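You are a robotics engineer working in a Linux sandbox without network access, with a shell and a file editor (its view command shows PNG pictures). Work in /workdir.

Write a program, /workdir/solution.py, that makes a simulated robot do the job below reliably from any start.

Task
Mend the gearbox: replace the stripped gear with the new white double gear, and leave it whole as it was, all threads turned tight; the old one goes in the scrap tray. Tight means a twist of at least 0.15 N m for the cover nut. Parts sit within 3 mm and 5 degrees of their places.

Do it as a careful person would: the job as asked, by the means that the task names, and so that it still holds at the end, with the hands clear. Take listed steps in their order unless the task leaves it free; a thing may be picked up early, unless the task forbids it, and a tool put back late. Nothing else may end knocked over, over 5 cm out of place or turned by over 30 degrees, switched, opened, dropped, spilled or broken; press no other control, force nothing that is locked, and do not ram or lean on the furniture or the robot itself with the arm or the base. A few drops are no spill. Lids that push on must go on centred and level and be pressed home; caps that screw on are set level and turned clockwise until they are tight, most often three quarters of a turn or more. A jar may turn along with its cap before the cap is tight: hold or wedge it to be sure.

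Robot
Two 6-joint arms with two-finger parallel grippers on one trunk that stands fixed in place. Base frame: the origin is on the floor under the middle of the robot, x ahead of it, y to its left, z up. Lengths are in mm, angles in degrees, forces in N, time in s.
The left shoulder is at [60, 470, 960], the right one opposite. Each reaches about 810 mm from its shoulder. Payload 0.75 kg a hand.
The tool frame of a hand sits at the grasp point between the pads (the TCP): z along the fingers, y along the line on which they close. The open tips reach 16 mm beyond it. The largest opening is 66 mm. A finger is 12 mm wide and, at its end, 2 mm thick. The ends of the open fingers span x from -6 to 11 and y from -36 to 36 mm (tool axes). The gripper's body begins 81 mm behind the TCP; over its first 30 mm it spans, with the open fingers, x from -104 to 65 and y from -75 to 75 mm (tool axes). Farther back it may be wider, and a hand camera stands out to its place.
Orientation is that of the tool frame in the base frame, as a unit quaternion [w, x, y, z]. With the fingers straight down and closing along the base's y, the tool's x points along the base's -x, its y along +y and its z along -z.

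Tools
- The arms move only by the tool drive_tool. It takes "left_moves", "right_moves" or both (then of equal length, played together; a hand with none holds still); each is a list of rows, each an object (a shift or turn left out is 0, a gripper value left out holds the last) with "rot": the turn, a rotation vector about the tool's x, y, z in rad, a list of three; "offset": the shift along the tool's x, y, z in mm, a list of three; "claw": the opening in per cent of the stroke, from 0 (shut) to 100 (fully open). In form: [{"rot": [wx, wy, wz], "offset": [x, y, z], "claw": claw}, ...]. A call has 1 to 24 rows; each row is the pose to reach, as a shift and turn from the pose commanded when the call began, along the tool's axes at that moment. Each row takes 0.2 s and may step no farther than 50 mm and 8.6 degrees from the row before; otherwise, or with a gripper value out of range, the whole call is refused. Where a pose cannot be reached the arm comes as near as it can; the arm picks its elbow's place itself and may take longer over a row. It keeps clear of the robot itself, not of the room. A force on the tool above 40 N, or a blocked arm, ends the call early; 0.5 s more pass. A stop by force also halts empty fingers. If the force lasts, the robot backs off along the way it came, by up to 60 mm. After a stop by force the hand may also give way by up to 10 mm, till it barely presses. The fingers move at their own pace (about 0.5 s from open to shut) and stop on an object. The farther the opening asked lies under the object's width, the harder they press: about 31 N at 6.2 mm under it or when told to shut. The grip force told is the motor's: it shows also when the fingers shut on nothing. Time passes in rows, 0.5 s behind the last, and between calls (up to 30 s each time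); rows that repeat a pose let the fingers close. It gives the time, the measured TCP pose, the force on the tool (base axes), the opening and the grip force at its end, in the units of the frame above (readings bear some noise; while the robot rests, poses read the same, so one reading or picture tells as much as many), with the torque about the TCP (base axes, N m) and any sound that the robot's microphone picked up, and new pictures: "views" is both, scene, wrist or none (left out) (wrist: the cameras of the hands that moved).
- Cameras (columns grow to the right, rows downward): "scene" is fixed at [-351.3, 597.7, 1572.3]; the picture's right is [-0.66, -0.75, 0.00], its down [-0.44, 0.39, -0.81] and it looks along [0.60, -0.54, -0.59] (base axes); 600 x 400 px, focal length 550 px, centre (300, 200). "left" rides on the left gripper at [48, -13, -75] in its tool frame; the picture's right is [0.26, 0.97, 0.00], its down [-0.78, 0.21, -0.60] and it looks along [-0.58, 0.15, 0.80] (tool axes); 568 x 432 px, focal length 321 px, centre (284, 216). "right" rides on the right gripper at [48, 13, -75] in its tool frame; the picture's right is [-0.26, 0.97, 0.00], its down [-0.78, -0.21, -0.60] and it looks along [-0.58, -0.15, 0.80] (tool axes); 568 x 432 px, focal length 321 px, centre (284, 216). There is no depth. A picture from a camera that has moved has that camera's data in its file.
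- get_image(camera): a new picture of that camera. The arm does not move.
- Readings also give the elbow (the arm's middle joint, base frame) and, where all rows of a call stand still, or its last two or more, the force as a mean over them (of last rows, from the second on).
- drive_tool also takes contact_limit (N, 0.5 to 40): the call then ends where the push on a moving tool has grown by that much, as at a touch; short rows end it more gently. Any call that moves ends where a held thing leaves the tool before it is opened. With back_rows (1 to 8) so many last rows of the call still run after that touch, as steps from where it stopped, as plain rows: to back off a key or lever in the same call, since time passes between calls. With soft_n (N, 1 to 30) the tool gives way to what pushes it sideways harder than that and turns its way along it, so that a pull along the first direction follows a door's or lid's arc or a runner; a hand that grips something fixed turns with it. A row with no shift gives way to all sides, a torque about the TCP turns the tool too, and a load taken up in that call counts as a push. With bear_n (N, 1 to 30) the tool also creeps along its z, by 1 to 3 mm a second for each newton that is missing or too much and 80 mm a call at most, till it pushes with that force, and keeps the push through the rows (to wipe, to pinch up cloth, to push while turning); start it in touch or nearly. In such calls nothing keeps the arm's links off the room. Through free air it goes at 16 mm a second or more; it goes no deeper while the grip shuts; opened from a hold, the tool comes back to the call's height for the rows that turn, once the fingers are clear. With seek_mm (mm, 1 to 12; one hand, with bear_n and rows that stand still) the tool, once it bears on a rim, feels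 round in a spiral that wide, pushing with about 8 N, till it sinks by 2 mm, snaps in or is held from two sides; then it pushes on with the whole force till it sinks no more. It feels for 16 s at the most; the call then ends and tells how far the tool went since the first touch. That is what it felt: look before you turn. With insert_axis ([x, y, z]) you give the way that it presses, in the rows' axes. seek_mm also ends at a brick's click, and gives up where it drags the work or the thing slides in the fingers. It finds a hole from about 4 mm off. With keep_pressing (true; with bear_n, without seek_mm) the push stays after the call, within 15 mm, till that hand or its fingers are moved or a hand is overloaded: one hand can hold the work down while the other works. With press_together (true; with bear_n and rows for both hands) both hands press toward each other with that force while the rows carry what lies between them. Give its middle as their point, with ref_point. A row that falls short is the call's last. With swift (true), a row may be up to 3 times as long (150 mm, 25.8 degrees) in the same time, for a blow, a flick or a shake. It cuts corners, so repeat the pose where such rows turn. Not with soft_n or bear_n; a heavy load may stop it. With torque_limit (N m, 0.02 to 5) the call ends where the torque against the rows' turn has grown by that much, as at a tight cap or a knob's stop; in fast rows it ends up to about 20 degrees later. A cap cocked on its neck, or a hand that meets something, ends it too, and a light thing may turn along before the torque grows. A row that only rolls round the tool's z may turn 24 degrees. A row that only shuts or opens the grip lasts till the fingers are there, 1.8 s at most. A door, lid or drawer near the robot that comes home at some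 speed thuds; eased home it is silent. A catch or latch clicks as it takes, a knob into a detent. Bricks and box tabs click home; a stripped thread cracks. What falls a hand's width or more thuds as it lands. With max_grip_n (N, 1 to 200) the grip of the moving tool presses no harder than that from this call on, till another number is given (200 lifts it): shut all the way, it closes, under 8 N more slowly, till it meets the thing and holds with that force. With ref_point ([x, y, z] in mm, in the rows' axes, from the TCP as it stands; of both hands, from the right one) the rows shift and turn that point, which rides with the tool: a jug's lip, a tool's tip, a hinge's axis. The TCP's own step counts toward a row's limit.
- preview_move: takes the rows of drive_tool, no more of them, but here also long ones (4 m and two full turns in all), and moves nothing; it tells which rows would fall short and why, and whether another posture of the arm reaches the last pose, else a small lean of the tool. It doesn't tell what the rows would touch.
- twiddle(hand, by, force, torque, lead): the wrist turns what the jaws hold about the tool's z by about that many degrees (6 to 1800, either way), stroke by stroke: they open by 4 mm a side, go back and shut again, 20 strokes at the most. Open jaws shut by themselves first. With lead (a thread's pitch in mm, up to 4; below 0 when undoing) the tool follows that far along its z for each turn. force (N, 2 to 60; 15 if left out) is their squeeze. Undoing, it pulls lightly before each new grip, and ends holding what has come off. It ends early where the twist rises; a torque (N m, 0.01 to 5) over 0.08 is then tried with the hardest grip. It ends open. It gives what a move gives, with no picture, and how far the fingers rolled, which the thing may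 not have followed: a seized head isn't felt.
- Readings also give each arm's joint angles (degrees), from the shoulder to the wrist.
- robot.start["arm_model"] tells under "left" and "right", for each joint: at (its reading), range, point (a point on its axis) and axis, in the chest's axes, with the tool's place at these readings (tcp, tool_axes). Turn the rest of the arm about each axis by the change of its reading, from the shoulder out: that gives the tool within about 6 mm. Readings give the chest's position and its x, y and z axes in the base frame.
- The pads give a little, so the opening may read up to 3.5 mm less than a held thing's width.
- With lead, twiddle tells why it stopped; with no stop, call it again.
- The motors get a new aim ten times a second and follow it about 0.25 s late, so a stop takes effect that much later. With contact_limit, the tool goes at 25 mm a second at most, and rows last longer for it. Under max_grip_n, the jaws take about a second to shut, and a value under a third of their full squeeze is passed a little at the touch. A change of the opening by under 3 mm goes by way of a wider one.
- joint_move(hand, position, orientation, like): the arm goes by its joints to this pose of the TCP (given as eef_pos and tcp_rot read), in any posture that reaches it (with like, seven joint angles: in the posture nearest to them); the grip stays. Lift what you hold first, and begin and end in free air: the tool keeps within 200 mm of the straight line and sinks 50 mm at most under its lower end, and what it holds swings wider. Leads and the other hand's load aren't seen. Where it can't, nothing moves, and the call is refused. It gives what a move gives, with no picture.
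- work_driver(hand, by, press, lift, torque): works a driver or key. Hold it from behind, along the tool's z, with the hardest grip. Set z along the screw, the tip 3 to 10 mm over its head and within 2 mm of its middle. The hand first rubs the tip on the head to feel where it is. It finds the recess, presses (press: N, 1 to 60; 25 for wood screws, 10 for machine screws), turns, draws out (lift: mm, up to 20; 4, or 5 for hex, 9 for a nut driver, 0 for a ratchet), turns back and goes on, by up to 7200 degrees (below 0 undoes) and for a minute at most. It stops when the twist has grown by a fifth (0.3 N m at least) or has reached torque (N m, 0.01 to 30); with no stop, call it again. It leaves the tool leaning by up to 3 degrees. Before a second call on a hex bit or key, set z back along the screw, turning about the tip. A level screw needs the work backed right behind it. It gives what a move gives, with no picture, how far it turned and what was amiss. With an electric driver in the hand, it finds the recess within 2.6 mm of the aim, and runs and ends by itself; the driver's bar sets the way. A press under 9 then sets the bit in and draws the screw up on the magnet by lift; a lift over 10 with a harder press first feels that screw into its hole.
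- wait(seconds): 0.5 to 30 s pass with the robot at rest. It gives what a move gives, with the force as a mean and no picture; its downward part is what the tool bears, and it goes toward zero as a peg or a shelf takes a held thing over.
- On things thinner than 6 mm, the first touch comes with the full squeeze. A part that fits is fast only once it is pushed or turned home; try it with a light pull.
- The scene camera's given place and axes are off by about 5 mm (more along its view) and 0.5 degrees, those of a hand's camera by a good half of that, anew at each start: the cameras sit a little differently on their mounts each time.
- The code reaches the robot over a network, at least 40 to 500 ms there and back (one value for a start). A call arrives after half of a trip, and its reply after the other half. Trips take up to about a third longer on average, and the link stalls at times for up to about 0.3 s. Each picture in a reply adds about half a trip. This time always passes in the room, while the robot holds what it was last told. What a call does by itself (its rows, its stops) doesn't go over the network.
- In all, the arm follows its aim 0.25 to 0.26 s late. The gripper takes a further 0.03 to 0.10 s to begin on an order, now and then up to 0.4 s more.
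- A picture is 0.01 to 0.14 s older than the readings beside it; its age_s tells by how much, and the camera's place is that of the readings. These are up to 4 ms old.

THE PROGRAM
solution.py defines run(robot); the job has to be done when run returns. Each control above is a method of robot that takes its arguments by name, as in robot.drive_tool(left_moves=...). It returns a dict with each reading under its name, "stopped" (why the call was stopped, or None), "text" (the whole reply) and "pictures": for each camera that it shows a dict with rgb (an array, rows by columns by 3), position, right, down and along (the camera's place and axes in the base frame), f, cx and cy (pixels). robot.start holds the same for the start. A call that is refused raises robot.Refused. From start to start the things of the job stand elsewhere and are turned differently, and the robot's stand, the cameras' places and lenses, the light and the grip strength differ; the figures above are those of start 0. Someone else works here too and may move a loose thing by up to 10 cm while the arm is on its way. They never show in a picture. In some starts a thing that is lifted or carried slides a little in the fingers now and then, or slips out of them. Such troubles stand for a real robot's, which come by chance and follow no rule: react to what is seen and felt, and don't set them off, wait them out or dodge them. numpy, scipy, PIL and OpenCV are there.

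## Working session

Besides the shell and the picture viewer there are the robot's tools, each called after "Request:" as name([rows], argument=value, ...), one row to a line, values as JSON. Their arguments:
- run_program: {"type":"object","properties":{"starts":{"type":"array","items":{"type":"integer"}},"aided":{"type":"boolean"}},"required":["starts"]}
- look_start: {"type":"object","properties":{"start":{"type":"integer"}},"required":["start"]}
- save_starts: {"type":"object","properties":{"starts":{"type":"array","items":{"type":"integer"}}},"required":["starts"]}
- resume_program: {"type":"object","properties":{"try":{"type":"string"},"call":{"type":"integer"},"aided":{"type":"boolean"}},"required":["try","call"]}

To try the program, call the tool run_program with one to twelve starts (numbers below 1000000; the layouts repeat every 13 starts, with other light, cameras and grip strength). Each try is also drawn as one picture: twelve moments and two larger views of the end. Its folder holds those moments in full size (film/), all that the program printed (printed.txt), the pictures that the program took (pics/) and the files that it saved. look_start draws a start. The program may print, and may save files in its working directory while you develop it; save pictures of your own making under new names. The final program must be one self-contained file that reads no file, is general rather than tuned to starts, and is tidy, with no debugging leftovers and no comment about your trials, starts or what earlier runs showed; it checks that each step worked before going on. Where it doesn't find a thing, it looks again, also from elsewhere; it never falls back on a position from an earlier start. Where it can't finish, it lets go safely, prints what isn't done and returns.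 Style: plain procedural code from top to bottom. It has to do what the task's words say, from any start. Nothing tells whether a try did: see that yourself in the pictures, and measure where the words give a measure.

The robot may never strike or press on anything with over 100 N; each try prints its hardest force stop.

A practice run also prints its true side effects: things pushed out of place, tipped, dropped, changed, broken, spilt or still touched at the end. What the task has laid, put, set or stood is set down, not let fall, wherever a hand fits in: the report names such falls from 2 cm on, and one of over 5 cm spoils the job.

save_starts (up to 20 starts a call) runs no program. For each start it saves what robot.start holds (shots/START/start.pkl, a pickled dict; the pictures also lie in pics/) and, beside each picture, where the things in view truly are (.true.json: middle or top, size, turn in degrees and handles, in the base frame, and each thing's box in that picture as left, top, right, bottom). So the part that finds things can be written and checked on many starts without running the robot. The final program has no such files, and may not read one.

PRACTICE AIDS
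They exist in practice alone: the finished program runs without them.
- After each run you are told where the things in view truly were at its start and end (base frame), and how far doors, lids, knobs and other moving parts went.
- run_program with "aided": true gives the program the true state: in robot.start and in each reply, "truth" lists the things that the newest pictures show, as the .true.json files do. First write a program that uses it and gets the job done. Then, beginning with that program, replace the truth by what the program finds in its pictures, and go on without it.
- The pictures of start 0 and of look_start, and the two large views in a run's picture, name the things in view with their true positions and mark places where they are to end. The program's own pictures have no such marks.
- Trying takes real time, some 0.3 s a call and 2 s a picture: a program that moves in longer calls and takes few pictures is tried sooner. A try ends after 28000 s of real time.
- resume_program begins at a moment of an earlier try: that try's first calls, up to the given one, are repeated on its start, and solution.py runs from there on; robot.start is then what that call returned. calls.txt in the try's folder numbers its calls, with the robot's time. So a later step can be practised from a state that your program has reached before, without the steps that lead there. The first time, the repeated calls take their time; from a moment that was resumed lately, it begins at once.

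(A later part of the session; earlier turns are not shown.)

Request:
run_program(starts=[140,141,142,143,144,145,146,147,148,149], aided=true)

```text
start 140: the program ran to its end; ended at 418 s after 226 calls; force stops 3, the hardest at 56 N; side effects: gb frame is still touched; picture: runs/033_start140/film.png
truly, at the start (base frame, mm): gearbox frame middle [428.0, -7.0, 769.0], turned -57.0 degrees; pinion middle [404.0, 30.0, 772.0], turned -57.0 degrees; white double gear middle [402.0, -180.0, 737.0], turned 54.0 degrees; blue gear middle [445.0, -34.0, 789.0], turned -57.0 degrees; gearbox cover middle [428.0, -7.0, 806.0], turned -57.0 degrees; cover nut middle [387.0, 57.0, 817.0], turned -57.0 degrees; cover nut middle [469.0, -71.0, 817.0], turned -57.0 degrees; stripped gear middle [426.0, -2.0, 783.0], turned -57.0 degrees; scrap tray top [403.0, 199.0, 724.0], turned -111.0 degrees; scrap tray middle [403.0, 199.0, 734.0], turned -111.0 degrees; insulated screwdriver middle [544.0, -183.0, 726.0], turned 180.0 degrees; short link middle [589.0, -191.0, 728.0], turned -110.0 degrees; circuit board middle [570.0, -340.0, 726.0], turned -85.0 degrees; test probe middle [554.0, 190.0, 726.0], turned -90.0 degrees
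truly, at the end (base frame, mm): gearbox frame middle [426.0, -13.0, 769.0], turned -60.0 degrees; pinion middle [404.0, 25.0, 772.0], turned -61.0 degrees; white double gear middle [402.0, -180.0, 737.0], turned 54.0 degrees; blue gear middle [442.0, -41.0, 789.0], turned -60.0 degrees; gearbox cover middle [358.0, -9.0, 724.0], turned -48.0 degrees; cover nut middle [310.0, 140.0, 727.0], turned -66.0 degrees; cover nut middle [354.0, -130.0, 727.0], turned -84.0 degrees; stripped gear middle [424.0, -7.0, 783.0], turned -60.0 degrees; scrap tray top [403.0, 199.0, 724.0], turned -111.0 degrees; scrap tray middle [403.0, 199.0, 734.0], turned -111.0 degrees; long link middle [597.0, -20.0, 728.0], turned -82.0 degrees; insulated screwdriver middle [544.0, -183.0, 726.0], turned 180.0 degrees; red meter lead middle [640.0, 35.0, 726.0]; short link middle [589.0, -191.0, 728.0], turned -110.0 degrees; circuit board middle [570.0, -340.0, 726.0], turned -85.0 degrees
truly, parts that move: printed wheel turns from 0 (shut) to 360 (open) degrees: 0 at the start, 0 to 0 on the way, 0 at the end; speed knob turns from 0 (shut) to 270 (open) degrees: 0 at the start, 0 to 0 on the way, 0 at the end
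Once more: the cover was let go
Once more: the cover slipped out of the hand
Once more: the left arm could not go on: stopped in row 2 (left hand): the force on the tool passed its limit at 47 N (the readings are from after the stop); the commanded pose is now the measured one
Once more: the left arm could not go on: stopped in row 2 (left hand): the force on the tool passed its limit at 45 N (the readings are from after the stop); the commanded pose is now the measured one
Stopped: the left arm could not go on: stopped in row 2 (left hand): the force on the tool passed its limit at 56 N (the readings are from after the stop); the commanded pose is now the measured one

start 141: the program ran to its end; ended at 447 s after 329 calls; force stops 0; side effects: none; picture: runs/033_start141/film.png
truly, at the start (base frame, mm): gearbox frame middle [439.0, -57.0, 769.0], turned -120.0 degrees; pinion middle [462.0, -19.0, 772.0], turned -120.0 degrees; white double gear middle [574.0, -123.0, 737.0], turned 71.0 degrees; blue gear middle [423.0, -84.0, 789.0], turned -120.0 degrees; gearbox cover middle [439.0, -57.0, 806.0], turned -120.0 degrees; cover nut middle [478.0, 9.0, 817.0], turned -120.0 degrees; cover nut middle [401.0, -122.0, 817.0], turned -120.0 degrees; stripped gear middle [443.0, -52.0, 783.0], turned -120.0 degrees; scrap tray top [591.0, 72.0, 724.0], turned -144.0 degrees; insulated screwdriver middle [468.0, -301.0, 726.0], turned 135.0 degrees; short link middle [493.0, -339.0, 728.0], turned -155.0 degrees; circuit board middle [375.0, -431.0, 726.0], turned -130.0 degrees; scrap tray middle [591.0, 72.0, 734.0], turned -144.0 degrees; long link middle [620.0, -224.0, 728.0], turned -127.0 degrees; cross screwdriver middle [424.0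, -537.0, 735.0], turned -131.0 degrees; red meter lead middle [689.0, -215.0, 726.0]
truly, at the end (base frame, mm): gearbox frame middle [387.0, -111.0, 769.0], turned -120.0 degrees; pinion middle [408.0, -73.0, 772.0], turned -119.0 degrees; white double gear middle [574.0, -123.0, 737.0], turned 71.0 degrees; blue gear middle [485.0, -156.0, 732.0], turned -94.0 degrees; gearbox cover middle [317.0, -315.0, 724.0], turned -108.0 degrees; cover nut middle [490.0, -281.0, 727.0], turned 152.0 degrees; cover nut middle [388.0, -299.0, 727.0], turned -157.0 degrees; stripped gear middle [391.0, -107.0, 783.0], turned -120.0 degrees; scrap tray top [591.0, 72.0, 724.0], turned -144.0 degrees; insulated screwdriver middle [472.0, -306.0, 726.0], turned 108.0 degrees; long link middle [620.0, -224.0, 728.0], turned -127.0 degrees; short link middle [493.0, -339.0, 728.0], turned -155.0 degrees; red meter lead middle [689.0, -215.0, 726.0]; scrap tray middle [591.0, 72.0, 734.0], turned -144.0 degrees; test probe middle [738.0, -45.0, 726.0], turned -135.0 degrees; circuit board middle [375.0, -431.0, 726.0], turned -130.0 degrees
truly, parts that move: printed wheel turns from 0 (shut) to 360 (open) degrees: 0 at the start, 0 to 0 on the way, 0 at the end; enter key slides from 0 (shut) to 2 (open) mm: -0 at the start, -0 to -0 on the way, -0 at the end
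Once more: the cover was let go
Once more: the blue gear was let go
Once more: the fingers missed the blue gear
Once more: the blue gear is not where it was
Once more: the fingers missed the blue gear
Stopped: the fingers missed the blue gear

start 142: the program ran to its end; ended at 828 s after 584 calls; force stops 0; side effects: none; picture: runs/033_start142/film.png
truly, at the start (base frame, mm): gearbox frame middle [379.0, 59.0, 769.0], turned -65.0 degrees; pinion middle [361.0, 99.0, 772.0], turned -65.0 degrees; white double gear middle [333.0, -137.0, 737.0], turned -110.0 degrees; blue gear middle [393.0, 30.0, 789.0], turned -65.0 degrees; gearbox cover middle [379.0, 59.0, 806.0], turned -65.0 degrees; cover nut middle [347.0, 128.0, 817.0], turned -65.0 degrees; cover nut middle [411.0, -10.0, 817.0], turned -65.0 degrees; stripped gear middle [378.0, 65.0, 783.0], turned -65.0 degrees; scrap tray top [380.0, 242.0, 724.0], turned -72.0 degrees; scrap tray middle [380.0, 242.0, 734.0], turned -72.0 degrees; test probe middle [554.0, 290.0, 726.0], turned -90.0 degrees; printed wheel middle [572.0, 398.0, 760.0], turned to 0.0 degrees (shut 0.0, open 360.0); insulated screwdriver middle [544.0, -83.0, 726.0], turned 180.0 degrees; long link middle [597.0, 80.0, 728.0], turned -82.0 degrees; red meter lead middle [640.0, 135.0, 726.0]
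truly, at the end (base frame, mm): gearbox frame middle [368.0, 57.0, 769.0], turned -79.0 degrees; pinion middle [360.0, 100.0, 772.0], turned -80.0 degrees; white double gear middle [333.0, -137.0, 737.0], turned -110.0 degrees; blue gear middle [374.0, 25.0, 799.0], turned -73.0 degrees; gearbox cover middle [357.0, 436.0, 724.0], turned 66.0 degrees; cover nut middle [412.0, -144.0, 727.0], turned -91.0 degrees; stripped gear middle [368.0, 63.0, 783.0], turned -79.0 degrees; scrap tray top [380.0, 242.0, 724.0], turned -72.0 degrees; insulated screwdriver middle [544.0, -83.0, 726.0], turned 180.0 degrees; scrap tray middle [380.0, 242.0, 734.0], turned -72.0 degrees; long link middle [597.0, 80.0, 728.0], turned -82.0 degrees; short link middle [589.0, -91.0, 728.0], turned -110.0 degrees; red meter lead middle [640.0, 135.0, 726.0]; test probe middle [554.0, 290.0, 726.0], turned -90.0 degrees; circuit board middle [570.0, -240.0, 726.0], turned -85.0 degrees; space bar middle [776.0, 81.0, 739.0], slid to -0.0 (shut 0.0, open 2.0)
truly, parts that move: printed wheel turns from 0 (shut) to 360 (open) degrees: 0 at the start, 0 to 0 on the way, 0 at the end; speed knob turns from 0 (shut) to 270 (open) degrees: 0 at the start, 0 to 0 on the way, 0 at the end; space bar slides from 0 (shut) to 2 (open) mm: -0 at the start, -0 to -0 on the way, -0 at the end
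Once more: the cover was let go
Once more: the left hand does not settle at the cover
Once more: the blue gear has not come free
Once more: the left hand does not settle at the gearbox
Once more: the left hand does not settle at the gearbox
Once more: the left hand does not settle at the gearbox
Stopped: the left hand does not settle at the gearbox

start 143: the program ran to its end; ended at 380 s after 257 calls; force stops 0; side effects: none; picture: runs/033_start143/film.png
truly, at the start (base frame, mm): gearbox frame middle [447.0, 52.0, 769.0], turned -106.0 degrees; pinion middle [459.0, 95.0, 772.0], turned -106.0 degrees; white double gear middle [389.0, -131.0, 737.0], turned 9.0 degrees; blue gear middle [439.0, 22.0, 789.0], turned -106.0 degrees; gearbox cover middle [447.0, 52.0, 806.0], turned -106.0 degrees; cover nut middle [468.0, 125.0, 817.0], turned -106.0 degrees; cover nut middle [427.0, -21.0, 817.0], turned -106.0 degrees; stripped gear middle [450.0, 58.0, 783.0], turned -106.0 degrees; scrap tray top [472.0, 218.0, 724.0], turned -92.0 degrees; scrap tray middle [472.0, 218.0, 734.0], turned -92.0 degrees; printed wheel middle [622.0, 348.0, 760.0], turned to 0.0 degrees (shut 0.0, open 360.0); test probe middle [604.0, 240.0, 726.0], turned -90.0 degrees; motor test rig middle [622.0, 420.0, 751.0], turned -90.0 degrees; USB plug middle [698.0, 402.0, 752.0], turned -96.0 degrees; USB cable middle [712.0, 271.0, 735.0]; black meter lead middle [690.0, 440.0, 732.0]
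truly, at the end (base frame, mm): gearbox frame middle [439.0, 47.0, 769.0], turned -103.0 degrees; pinion middle [449.0, 90.0, 772.0], turned -103.0 degrees; white double gear middle [389.0, -131.0, 737.0], turned 9.0 degrees; blue gear middle [483.0, 215.0, 736.0], turned 75.0 degrees; gearbox cover middle [367.0, 154.0, 738.0], turned 179.0 degrees; cover nut middle [374.0, 223.0, 727.0], turned -111.0 degrees; cover nut middle [435.0, -186.0, 727.0], turned -133.0 degrees; stripped gear middle [441.0, 52.0, 783.0], turned -103.0 degrees; scrap tray top [472.0, 219.0, 724.0], turned -92.0 degrees; scrap tray middle [472.0, 219.0, 734.0], turned -92.0 degrees; test probe middle [604.0, 240.0, 726.0], turned -90.0 degrees; printed wheel middle [622.0, 348.0, 760.0], turned to 0.0 degrees (shut 0.0, open 360.0); motor test rig middle [622.0, 420.0, 751.0], turned -90.0 degrees; USB cable middle [712.0, 271.0, 735.0]; long link middle [647.0, 30.0, 728.0], turned -82.0 degrees; red meter lead middle [690.0, 85.0, 726.0]
truly, parts that move: printed wheel turns from 0 (shut) to 360 (open) degrees: 0 at the start, 0 to 0 on the way, 0 at the end; speed knob turns from 0 (shut) to 270 (open) degrees: 0 at the start, 0 to 0 on the way, 0 at the end; meter dial turns from 0 (shut) to 270 (open) degrees: 0 at the start, 0 to 0 on the way, 0 at the end; direction switch turns from -25 (shut) to 25 (open) degrees: -0 at the start, -0 to -0 on the way, -0 at the end
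Once more: the cover was let go
Once more: the blue gear was let go
Once more: the blue gear is not where it was
Once more: the blue gear is not where it was
Once more: the blue gear is not where it was
Once more: the blue gear is not where it was
Stopped: the blue gear is not where it was

start 144: the program ran to its end; ended at 307 s after 189 calls; force stops 4, the hardest at 65 N; side effects: gb frame is still touched; picture: runs/033_start144/film.png
truly, at the start (base frame, mm): gearbox frame middle [338.0, 27.0, 769.0], turned -68.0 degrees; pinion middle [321.0, 68.0, 772.0], turned -68.0 degrees; white double gear middle [353.0, -154.0, 737.0], turned -25.0 degrees; blue gear middle [350.0, -3.0, 789.0], turned -68.0 degrees; gearbox cover middle [338.0, 27.0, 806.0], turned -68.0 degrees; cover nut middle [309.0, 97.0, 817.0], turned -68.0 degrees; cover nut middle [366.0, -44.0, 817.0], turned -68.0 degrees; stripped gear middle [336.0, 33.0, 783.0], turned -68.0 degrees; scrap tray top [402.0, 241.0, 724.0], turned -83.0 degrees; scrap tray middle [402.0, 241.0, 734.0], turned -83.0 degrees; printed wheel middle [522.0, 348.0, 760.0], turned to 0.0 degrees (shut 0.0, open 360.0); test probe middle [504.0, 240.0, 726.0], turned -90.0 degrees; USB cable middle [612.0, 271.0, 735.0]; motor test rig middle [522.0, 420.0, 751.0], turned -90.0 degrees; USB plug middle [598.0, 402.0, 752.0], turned -96.0 degrees; wire connector middle [730.0, 370.0, 881.0], turned -102.0 degrees
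truly, at the end (base frame, mm): gearbox frame middle [336.0, 27.0, 769.0], turned -70.0 degrees; pinion middle [321.0, 68.0, 772.0], turned -71.0 degrees; white double gear middle [353.0, -154.0, 737.0], turned -25.0 degrees; blue gear middle [347.0, -3.0, 789.0], turned -72.0 degrees; gearbox cover middle [393.0, 63.0, 724.0], turned -69.0 degrees; cover nut middle [301.0, 222.0, 727.0], turned -93.0 degrees; cover nut middle [429.0, -168.0, 727.0], turned -97.0 degrees; stripped gear middle [335.0, 33.0, 783.0], turned -70.0 degrees; scrap tray top [402.0, 241.0, 724.0], turned -83.0 degrees; scrap tray middle [402.0, 241.0, 734.0], turned -83.0 degrees; long link middle [547.0, 30.0, 728.0], turned -82.0 degrees; test probe middle [504.0, 240.0, 726.0], turned -90.0 degrees; red meter lead middle [590.0, 85.0, 726.0]; insulated screwdriver middle [494.0, -133.0, 726.0], turned 180.0 degrees; short link middle [539.0, -141.0, 728.0], turned -110.0 degrees; printed wheel middle [522.0, 348.0, 760.0], turned to 0.0 degrees (shut 0.0, open 360.0)
truly, parts that move: printed wheel turns from 0 (shut) to 360 (open) degrees: 0 at the start, 0 to 0 on the way, 0 at the end; speed knob turns from 0 (shut) to 270 (open) degrees: 0 at the start, 0 to 0 on the way, 0 at the end; enter key slides from 0 (shut) to 2 (open) mm: -0 at the start, -0 to -0 on the way, -0 at the end
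Once more: the cover was let go
Once more: the left arm could not go on: stopped in row 2 (left hand): the force on the tool passed its limit at 46 N (the readings are from after the stop); the commanded pose is now the measured one
Once more: the left arm could not go on: stopped in row 2 (left hand): the force on the tool passed its limit at 65 N (the readings are from after the stop); the commanded pose is now the measured one
Once more: the left arm could not go on: stopped in row 2 (left hand): the force on the tool passed its limit at 58 N (the readings are from after the stop); the commanded pose is now the measured one
Stopped: the left arm could not go on: stopped in row 2 (left hand): the force on the tool passed its limit at 40 N (the readings are from after the stop); the commanded pose is now the measured one

start 145: the program ran to its end; ended at 477 s after 288 calls; force stops 0; side effects: gb cover on the floor; picture: runs/033_start145/film.png
truly, at the start (base frame, mm): gearbox frame middle [440.0, 39.0, 769.0], turned -104.0 degrees; pinion middle [451.0, 82.0, 772.0], turned -104.0 degrees; white double gear middle [397.0, -133.0, 737.0], turned -80.0 degrees; blue gear middle [432.0, 8.0, 789.0], turned -104.0 degrees; gearbox cover middle [440.0, 39.0, 806.0], turned -104.0 degrees; cover nut middle [459.0, 113.0, 817.0], turned -104.0 degrees; cover nut middle [421.0, -34.0, 817.0], turned -104.0 degrees; stripped gear middle [442.0, 45.0, 783.0], turned -104.0 degrees; scrap tray top [490.0, 225.0, 724.0], turned -117.0 degrees; scrap tray middle [490.0, 225.0, 734.0], turned -117.0 degrees; insulated screwdriver middle [594.0, -133.0, 726.0], turned 180.0 degrees
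truly, at the end (base frame, mm): gearbox frame middle [425.0, 38.0, 769.0], turned -99.0 degrees; white double gear middle [397.0, -133.0, 737.0], turned -80.0 degrees; blue gear middle [420.0, 6.0, 789.0], turned -99.0 degrees; gearbox cover middle [472.0, -163.0, 4.0], turned -45.0 degrees; cover nut middle [379.0, 236.0, 727.0], turned -110.0 degrees; cover nut middle [449.0, -189.0, 727.0], turned -126.0 degrees; stripped gear middle [427.0, 43.0, 783.0], turned -99.0 degrees; scrap tray top [490.0, 225.0, 724.0], turned -117.0 degrees; scrap tray middle [490.0, 225.0, 734.0], turned -117.0 degrees; test probe middle [604.0, 240.0, 726.0], turned -90.0 degrees; long link middle [647.0, 30.0, 728.0], turned -82.0 degrees; red meter lead middle [690.0, 85.0, 726.0]; USB cable middle [712.0, 271.0, 735.0]; insulated screwdriver middle [594.0, -133.0, 726.0], turned 180.0 degrees; short link middle [639.0, -141.0, 728.0], turned -110.0 degrees; multimeter middle [808.0, 256.0, 741.0], turned -86.0 degrees
truly, parts that move: speed knob turns from 0 (shut) to 270 (open) degrees: 0 at the start, 0 to 0 on the way, 0 at the end; printed wheel turns from 0 (shut) to 360 (open) degrees: 0 at the start, 0 to 0 on the way, 0 at the end; meter dial turns from 0 (shut) to 270 (open) degrees: 0 at the start, 0 to 0 on the way, 0 at the end; space bar slides from 0 (shut) to 2 (open) mm: -0 at the start, -0 to -0 on the way, -0 at the end; enter key slides from 0 (shut) to 2 (open) mm: -0 at the start, -0 to -0 on the way, -0 at the end
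Once more: the cover was let go
Once more: the cover is nowhere to be seen
Once more: the cover is nowhere to be seen
Once more: the cover is nowhere to be seen
Stopped: the cover is nowhere to be seen

start 146: the program ran to its end; ended at 466 s after 275 calls; force stops 5, the hardest at 48 N; side effects: gb frame is still touched; picture: runs/033_start146/film.png
truly, at the start (base frame, mm): gearbox frame middle [434.0, -48.0, 769.0], turned -88.0 degrees; pinion middle [432.0, -4.0, 772.0], turned -88.0 degrees; white double gear middle [311.0, -82.0, 737.0], turned -177.0 degrees; blue gear middle [435.0, -80.0, 789.0], turned -88.0 degrees; gearbox cover middle [434.0, -48.0, 806.0], turned -88.0 degrees; cover nut middle [431.0, 28.0, 817.0], turned -88.0 degrees; cover nut middle [436.0, -124.0, 817.0], turned -88.0 degrees; stripped gear middle [435.0, -42.0, 783.0], turned -88.0 degrees; scrap tray top [321.0, 159.0, 724.0], turned -89.0 degrees; scrap tray middle [321.0, 159.0, 734.0], turned -89.0 degrees; insulated screwdriver middle [494.0, -233.0, 726.0], turned 180.0 degrees; test probe middle [504.0, 140.0, 726.0], turned -90.0 degrees; printed wheel middle [522.0, 248.0, 760.0], turned to 0.0 degrees (shut 0.0, open 360.0); short link middle [539.0, -241.0, 728.0], turned -110.0 degrees; circuit board middle [520.0, -390.0, 726.0], turned -85.0 degrees; long link middle [547.0, -70.0, 728.0], turned -82.0 degrees
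truly, at the end (base frame, mm): gearbox frame middle [433.0, -39.0, 769.0], turned -88.0 degrees; pinion middle [431.0, 5.0, 772.0], turned -104.0 degrees; white double gear middle [311.0, -82.0, 737.0], turned -177.0 degrees; blue gear middle [434.0, -71.0, 789.0], turned 158.0 degrees; gearbox cover middle [370.0, -63.0, 724.0], turned -87.0 degrees; cover nut middle [309.0, 76.0, 727.0], turned -103.0 degrees; cover nut middle [322.0, -148.0, 727.0], turned -108.0 degrees; stripped gear middle [434.0, -33.0, 783.0], turned -80.0 degrees; scrap tray top [321.0, 159.0, 724.0], turned -89.0 degrees; long link middle [547.0, -70.0, 728.0], turned -82.0 degrees; red meter lead middle [590.0, -15.0, 726.0]; scrap tray middle [321.0, 159.0, 734.0], turned -89.0 degrees; test probe middle [504.0, 140.0, 726.0], turned -90.0 degrees; motor test rig middle [522.0, 320.0, 751.0], turned -90.0 degrees; USB cable middle [612.0, 171.0, 735.0]; printed wheel middle [522.0, 248.0, 760.0], turned to 0.0 degrees (shut 0.0, open 360.0)
truly, parts that move: printed wheel turns from 0 (shut) to 360 (open) degrees: 0 at the start, 0 to 0 on the way, 0 at the end; speed knob turns from 0 (shut) to 270 (open) degrees: 0 at the start, 0 to 0 on the way, 0 at the end; meter dial turns from 0 (shut) to 270 (open) degrees: 0 at the start, 0 to 0 on the way, 0 at the end; test button slides from 0 (shut) to 2 (open) mm: -0 at the start, -0 to -0 on the way, -0 at the end; space bar slides from 0 (shut) to 2 (open) mm: -0 at the start, -0 to -0 on the way, -0 at the end; enter key slides from 0 (shut) to 2 (open) mm: -0 at the start, -0 to -0 on the way, -0 at the end
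Once more: the cover was let go
Once more: the blue gear was let go
Once more: the right arm could not go on: stopped in row 2 (right hand): the force on the tool passed its limit at 48 N (the readings are from after the stop); the commanded pose is now the measured one
Once more: the right arm could not go on: stopped in row 2 (right hand): the force on the tool passed its limit at 48 N (the readings are from after the stop); the commanded pose is now the measured one
Once more: the right arm could not go on: stopped in row 3 (right hand): the force on the tool passed its limit at 40 N (the readings are from after the stop); the commanded pose is now the measured one
Once more: the right arm could not go on: stopped in row 2 (right hand): the force on the tool passed its limit at 40 N (the readings are from after the stop); the commanded pose is now the measured one
Stopped: the right arm could not go on: stopped in row 3 (right hand): the force on the tool passed its limit at 40 N (the readings are from after the stop); the commanded pose is now the measured one

start 147: the program ran to its end; ended at 398 s after 238 calls; force stops 0; side effects: none; picture: runs/033_start147/film.png
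truly, at the start (base frame, mm): gearbox frame middle [313.0, 184.0, 769.0], turned -108.0 degrees; pinion middle [327.0, 226.0, 772.0], turned -108.0 degrees; white double gear middle [291.0, -39.0, 737.0], turned 156.0 degrees; blue gear middle [303.0, 153.0, 789.0], turned -108.0 degrees; gearbox cover middle [313.0, 184.0, 806.0], turned -108.0 degrees; cover nut middle [336.0, 256.0, 817.0], turned -108.0 degrees; cover nut middle [290.0, 111.0, 817.0], turned -108.0 degrees; stripped gear middle [316.0, 189.0, 783.0], turned -108.0 degrees; scrap tray top [342.0, 367.0, 724.0], turned -80.0 degrees; printed wheel middle [472.0, 498.0, 760.0], turned to 0.0 degrees (shut 0.0, open 360.0); insulated screwdriver middle [444.0, 17.0, 726.0], turned 180.0 degrees; scrap tray middle [342.0, 367.0, 734.0], turned -80.0 degrees; test probe middle [454.0, 390.0, 726.0], turned -90.0 degrees; short link middle [489.0, 9.0, 728.0], turned -110.0 degrees; motor test rig middle [472.0, 570.0, 751.0], turned -90.0 degrees; speed knob middle [459.0, 632.0, 752.0], turned to 0.0 degrees (shut 0.0, open 270.0)
truly, at the end (base frame, mm): gearbox frame middle [313.0, 182.0, 769.0], turned -108.0 degrees; white double gear middle [291.0, -39.0, 737.0], turned 156.0 degrees; blue gear middle [304.0, 152.0, 789.0], turned -108.0 degrees; gearbox cover middle [255.0, 337.0, 745.0], turned -143.0 degrees; cover nut middle [453.0, 250.0, 727.0], turned -104.0 degrees; cover nut middle [422.0, 149.0, 727.0], turned -116.0 degrees; stripped gear middle [316.0, 188.0, 783.0], turned -108.0 degrees; scrap tray top [342.0, 367.0, 724.0], turned -80.0 degrees; scrap tray middle [342.0, 367.0, 734.0], turned -80.0 degrees; long link middle [497.0, 180.0, 728.0], turned -82.0 degrees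; test probe middle [454.0, 390.0, 726.0], turned -90.0 degrees; red meter lead middle [540.0, 235.0, 726.0]; insulated screwdriver middle [444.0, 17.0, 726.0], turned 180.0 degrees; printed wheel middle [472.0, 498.0, 760.0], turned to 0.0 degrees (shut 0.0, open 360.0); USB cable middle [562.0, 421.0, 735.0]; short link middle [489.0, 9.0, 728.0], turned -110.0 degrees
truly, parts that move: printed wheel turns from 0 (shut) to 360 (open) degrees: 0 at the start, 0 to 0 on the way, 0 at the end; speed knob turns from 0 (shut) to 270 (open) degrees: 0 at the start, 0 to 0 on the way, 0 at the end; spray button slides from 0 (shut) to 6 (open) mm: -0 at the start, -0 to -0 on the way, -0 at the end; space bar slides from 0 (shut) to 2 (open) mm: -0 at the start, -0 to -0 on the way, -0 at the end; meter dial turns from 0 (shut) to 270 (open) degrees: 0 at the start, 0 to 0 on the way, 0 at the end; enter key slides from 0 (shut) to 2 (open) mm: -0 at the start, -0 to -0 on the way, -0 at the end
Once more: the cover was let go
Once more: the cover is nowhere to be seen
Once more: the cover is nowhere to be seen
Once more: the cover is nowhere to be seen
Stopped: the cover is nowhere to be seen

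start 148: the program ran to its end; ended at 395 s after 251 calls; force stops 0; side effects: none; picture: runs/033_start148/film.png
truly, at the start (base frame, mm): gearbox frame middle [411.0, 13.0, 769.0], turned -109.0 degrees; pinion middle [425.0, 54.0, 772.0], turned -109.0 degrees; white double gear middle [399.0, -136.0, 737.0], turned -167.0 degrees; blue gear middle [400.0, -18.0, 789.0], turned -109.0 degrees; gearbox cover middle [411.0, 13.0, 806.0], turned -109.0 degrees; cover nut middle [435.0, 84.0, 817.0], turned -109.0 degrees; cover nut middle [386.0, -59.0, 817.0], turned -109.0 degrees; stripped gear middle [414.0, 18.0, 783.0], turned -109.0 degrees; scrap tray top [464.0, 198.0, 724.0], turned -92.0 degrees; scrap tray middle [464.0, 198.0, 734.0], turned -92.0 degrees; test probe middle [554.0, 190.0, 726.0], turned -90.0 degrees; printed wheel middle [572.0, 298.0, 760.0], turned to 0.0 degrees (shut 0.0, open 360.0); insulated screwdriver middle [544.0, -183.0, 726.0], turned 180.0 degrees; short link middle [589.0, -191.0, 728.0], turned -110.0 degrees; long link middle [597.0, -20.0, 728.0], turned -82.0 degrees; motor test rig middle [572.0, 370.0, 751.0], turned -90.0 degrees
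truly, at the end (base frame, mm): gearbox frame middle [405.0, 14.0, 769.0], turned -105.0 degrees; pinion middle [416.0, 56.0, 772.0], turned -105.0 degrees; white double gear middle [399.0, -136.0, 737.0], turned -167.0 degrees; blue gear middle [397.0, -17.0, 789.0], turned -104.0 degrees; gearbox cover middle [356.0, 59.0, 724.0], turned -96.0 degrees; cover nut middle [354.0, 187.0, 727.0], turned -124.0 degrees; cover nut middle [348.0, -173.0, 727.0], turned -135.0 degrees; stripped gear middle [408.0, 19.0, 783.0], turned -105.0 degrees; scrap tray top [464.0, 198.0, 724.0], turned -92.0 degrees; scrap tray middle [464.0, 198.0, 734.0], turned -92.0 degrees; test probe middle [554.0, 190.0, 726.0], turned -90.0 degrees; long link middle [597.0, -20.0, 728.0], turned -82.0 degrees; red meter lead middle [640.0, 35.0, 726.0]; printed wheel middle [572.0, 298.0, 760.0], turned to 0.0 degrees (shut 0.0, open 360.0); insulated screwdriver middle [544.0, -183.0, 726.0], turned 180.0 degrees; USB cable middle [662.0, 221.0, 735.0]
truly, parts that move: printed wheel turns from 0 (shut) to 360 (open) degrees: 0 at the start, 0 to 0 on the way, 0 at the end; speed knob turns from 0 (shut) to 270 (open) degrees: 0 at the start, 0 to 0 on the way, 0 at the end; meter dial turns from 0 (shut) to 270 (open) degrees: 0 at the start, 0 to 0 on the way, 0 at the end; space bar slides from 0 (shut) to 2 (open) mm: -0 at the start, -0 to -0 on the way, -0 at the end
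Once more: the cover was let go
Once more: the cover is nowhere to be seen
Once more: the cover is nowhere to be seen
Once more: the cover is nowhere to be seen
Stopped: the cover is nowhere to be seen

start 149: the program ran to its end; ended at 419 s after 291 calls; force stops 0; side effects: none; picture: runs/033_start149/film.png
truly, at the start (base frame, mm): gearbox frame middle [390.0, 20.0, 769.0], turned -84.0 degrees; pinion middle [385.0, 63.0, 772.0], turned -84.0 degrees; white double gear middle [319.0, -145.0, 737.0], turned 126.0 degrees; blue gear middle [393.0, -12.0, 789.0], turned -84.0 degrees; gearbox cover middle [390.0, 20.0, 806.0], turned -84.0 degrees; cover nut middle [381.0, 95.0, 817.0], turned -84.0 degrees; cover nut middle [398.0, -56.0, 817.0], turned -84.0 degrees; stripped gear middle [390.0, 26.0, 783.0], turned -84.0 degrees; scrap tray top [379.0, 215.0, 724.0], turned -77.0 degrees; insulated screwdriver middle [494.0, -133.0, 726.0], turned 180.0 degrees; scrap tray middle [379.0, 215.0, 734.0], turned -77.0 degrees; short link middle [539.0, -141.0, 728.0], turned -110.0 degrees; circuit board middle [520.0, -290.0, 726.0], turned -85.0 degrees; long link middle [547.0, 30.0, 728.0], turned -82.0 degrees; test probe middle [504.0, 240.0, 726.0], turned -90.0 degrees
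truly, at the end (base frame, mm): gearbox frame middle [394.0, 34.0, 769.0], turned -69.0 degrees; pinion middle [378.0, 75.0, 772.0], turned -110.0 degrees; white double gear middle [319.0, -145.0, 737.0], turned 126.0 degrees; blue gear middle [405.0, 4.0, 789.0], turned 21.0 degrees; gearbox cover middle [442.0, 108.0, 739.0], turned -42.0 degrees; cover nut middle [288.0, 195.0, 727.0], turned -99.0 degrees; cover nut middle [398.0, -152.0, 727.0], turned -96.0 degrees; stripped gear middle [392.0, 41.0, 783.0], turned -50.0 degrees; scrap tray top [379.0, 215.0, 724.0], turned -76.0 degrees; scrap tray middle [379.0, 215.0, 734.0], turned -76.0 degrees; test probe middle [504.0, 240.0, 726.0], turned -90.0 degrees; long link middle [547.0, 30.0, 728.0], turned -82.0 degrees; red meter lead middle [590.0, 85.0, 726.0]; printed wheel middle [522.0, 348.0, 760.0], turned to 0.0 degrees (shut 0.0, open 360.0); USB cable middle [612.0, 271.0, 735.0]; insulated screwdriver middle [494.0, -133.0, 726.0], turned 180.0 degrees
truly, parts that move: printed wheel turns from 0 (shut) to 360 (open) degrees: 0 at the start, 0 to 0 on the way, 0 at the end; speed knob turns from 0 (shut) to 270 (open) degrees: 0 at the start, 0 to 0 on the way, 0 at the end; space bar slides from 0 (shut) to 2 (open) mm: -0 at the start, -0 to -0 on the way, -0 at the end; enter key slides from 0 (shut) to 2 (open) mm: -0 at the start, -0 to -0 on the way, -0 at the end; meter dial turns from 0 (shut) to 270 (open) degrees: 0 at the start, 0 to 0 on the way, 0 at the end
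Once more: the cover was let go
Once more: the blue gear was let go
Once more: the cover is not where it was
Once more: the cover is not where it was
Once more: the cover is not where it was
Once more: the cover is not where it was
Stopped: the cover is not where it was
```

```bash
cd /workdir; ls; ls dev; wc -l dev/*.py
```

```text
__pycache__
cache
dev
dev_032
pics
runs
shots
show_truth.py
solution.py
start0
an1.py
an2.py
an3.py
an4.py
an5.py
an6.py
an7.py
anom.py
ba.py
cache_survey.py
core.py
crop.py
crp.py
draw.py
drift.py
ds.py
ev.py
ex1.py
ex10.py
ex11.py
ex12.py
ex13.py
ex14.py
ex15.py
ex2.py
ex3.py
ex4.py
ex5.py
ex6.py
ex7.py
ex8.py
ex9.py
final_032.py
find.py
inject.py
job.py
job016.py
kin.py
lab.py
lags.py
lib0.py
logs.py
maps.py
mk.sh
mock.py
models.py
mont.py
motion.py
motion0.py
moved.py
old013
parks.py
pics138.py
presses.py
resume.py
see.py
see016.py
slides.py
slips.py
solution017.py
solution028.py
st.sh
starts.py
sub.py
t_askew.py
t_flip.py
t_flip2.py
t_flip3.py
t_flip4.py
tight.py
tight2.py
tr.sh
trace.py
tt.py
v1.py
    11 dev/an1.py
    15 dev/an2.py
    13 dev/an3.py
    39 dev/an4.py
    30 dev/an5.py
    17 dev/an6.py
    27 dev/an7.py
    14 dev/anom.py
    28 dev/ba.py
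    12 dev/cache_survey.py
   242 dev/core.py
    15 dev/crop.py
    16 dev/crp.py
    13 dev/draw.py
    25 dev/drift.py
    11 dev/ds.py
    21 dev/ev.py
    28 dev/ex1.py
    27 dev/ex10.py
    30 dev/ex11.py
    23 dev/ex12.py
    10 dev/ex13.py
    20 dev/ex14.py
    12 dev/ex15.py
    30 dev/ex2.py
    26 dev/ex3.py
    16 dev/ex4.py
    34 dev/ex5.py
    27 dev/ex6.py
    23 dev/ex7.py
   110 dev/ex8.py
    35 dev/ex9.py
  1637 dev/final_032.py
   150 dev/find.py
    38 dev/inject.py
   641 dev/job.py
   517 dev/job016.py
    24 dev/kin.py
     7 dev/lab.py
    11 dev/lags.py
    39 dev/lib0.py
    17 dev/logs.py
    23 dev/maps.py
   108 dev/mock.py
    90 dev/models.py
    13 dev/mont.py
   306 dev/motion.py
    73 dev/motion0.py
    11 dev/moved.py
    26 dev/parks.py
    18 dev/pics138.py
    12 dev/presses.py
    13 dev/resume.py
   258 dev/see.py
   214 dev/see016.py
    23 dev/slides.py
    24 dev/slips.py
  1556 dev/solution017.py
  1687 dev/solution028.py
    13 dev/starts.py
     6 dev/sub.py
    29 dev/t_askew.py
    22 dev/t_flip.py
    16 dev/t_flip2.py
    14 dev/t_flip3.py
    21 dev/t_flip4.py
    19 dev/tight.py
    22 dev/tight2.py
    80 dev/trace.py
    19 dev/tt.py
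    11 dev/v1.py
  8808 total
```

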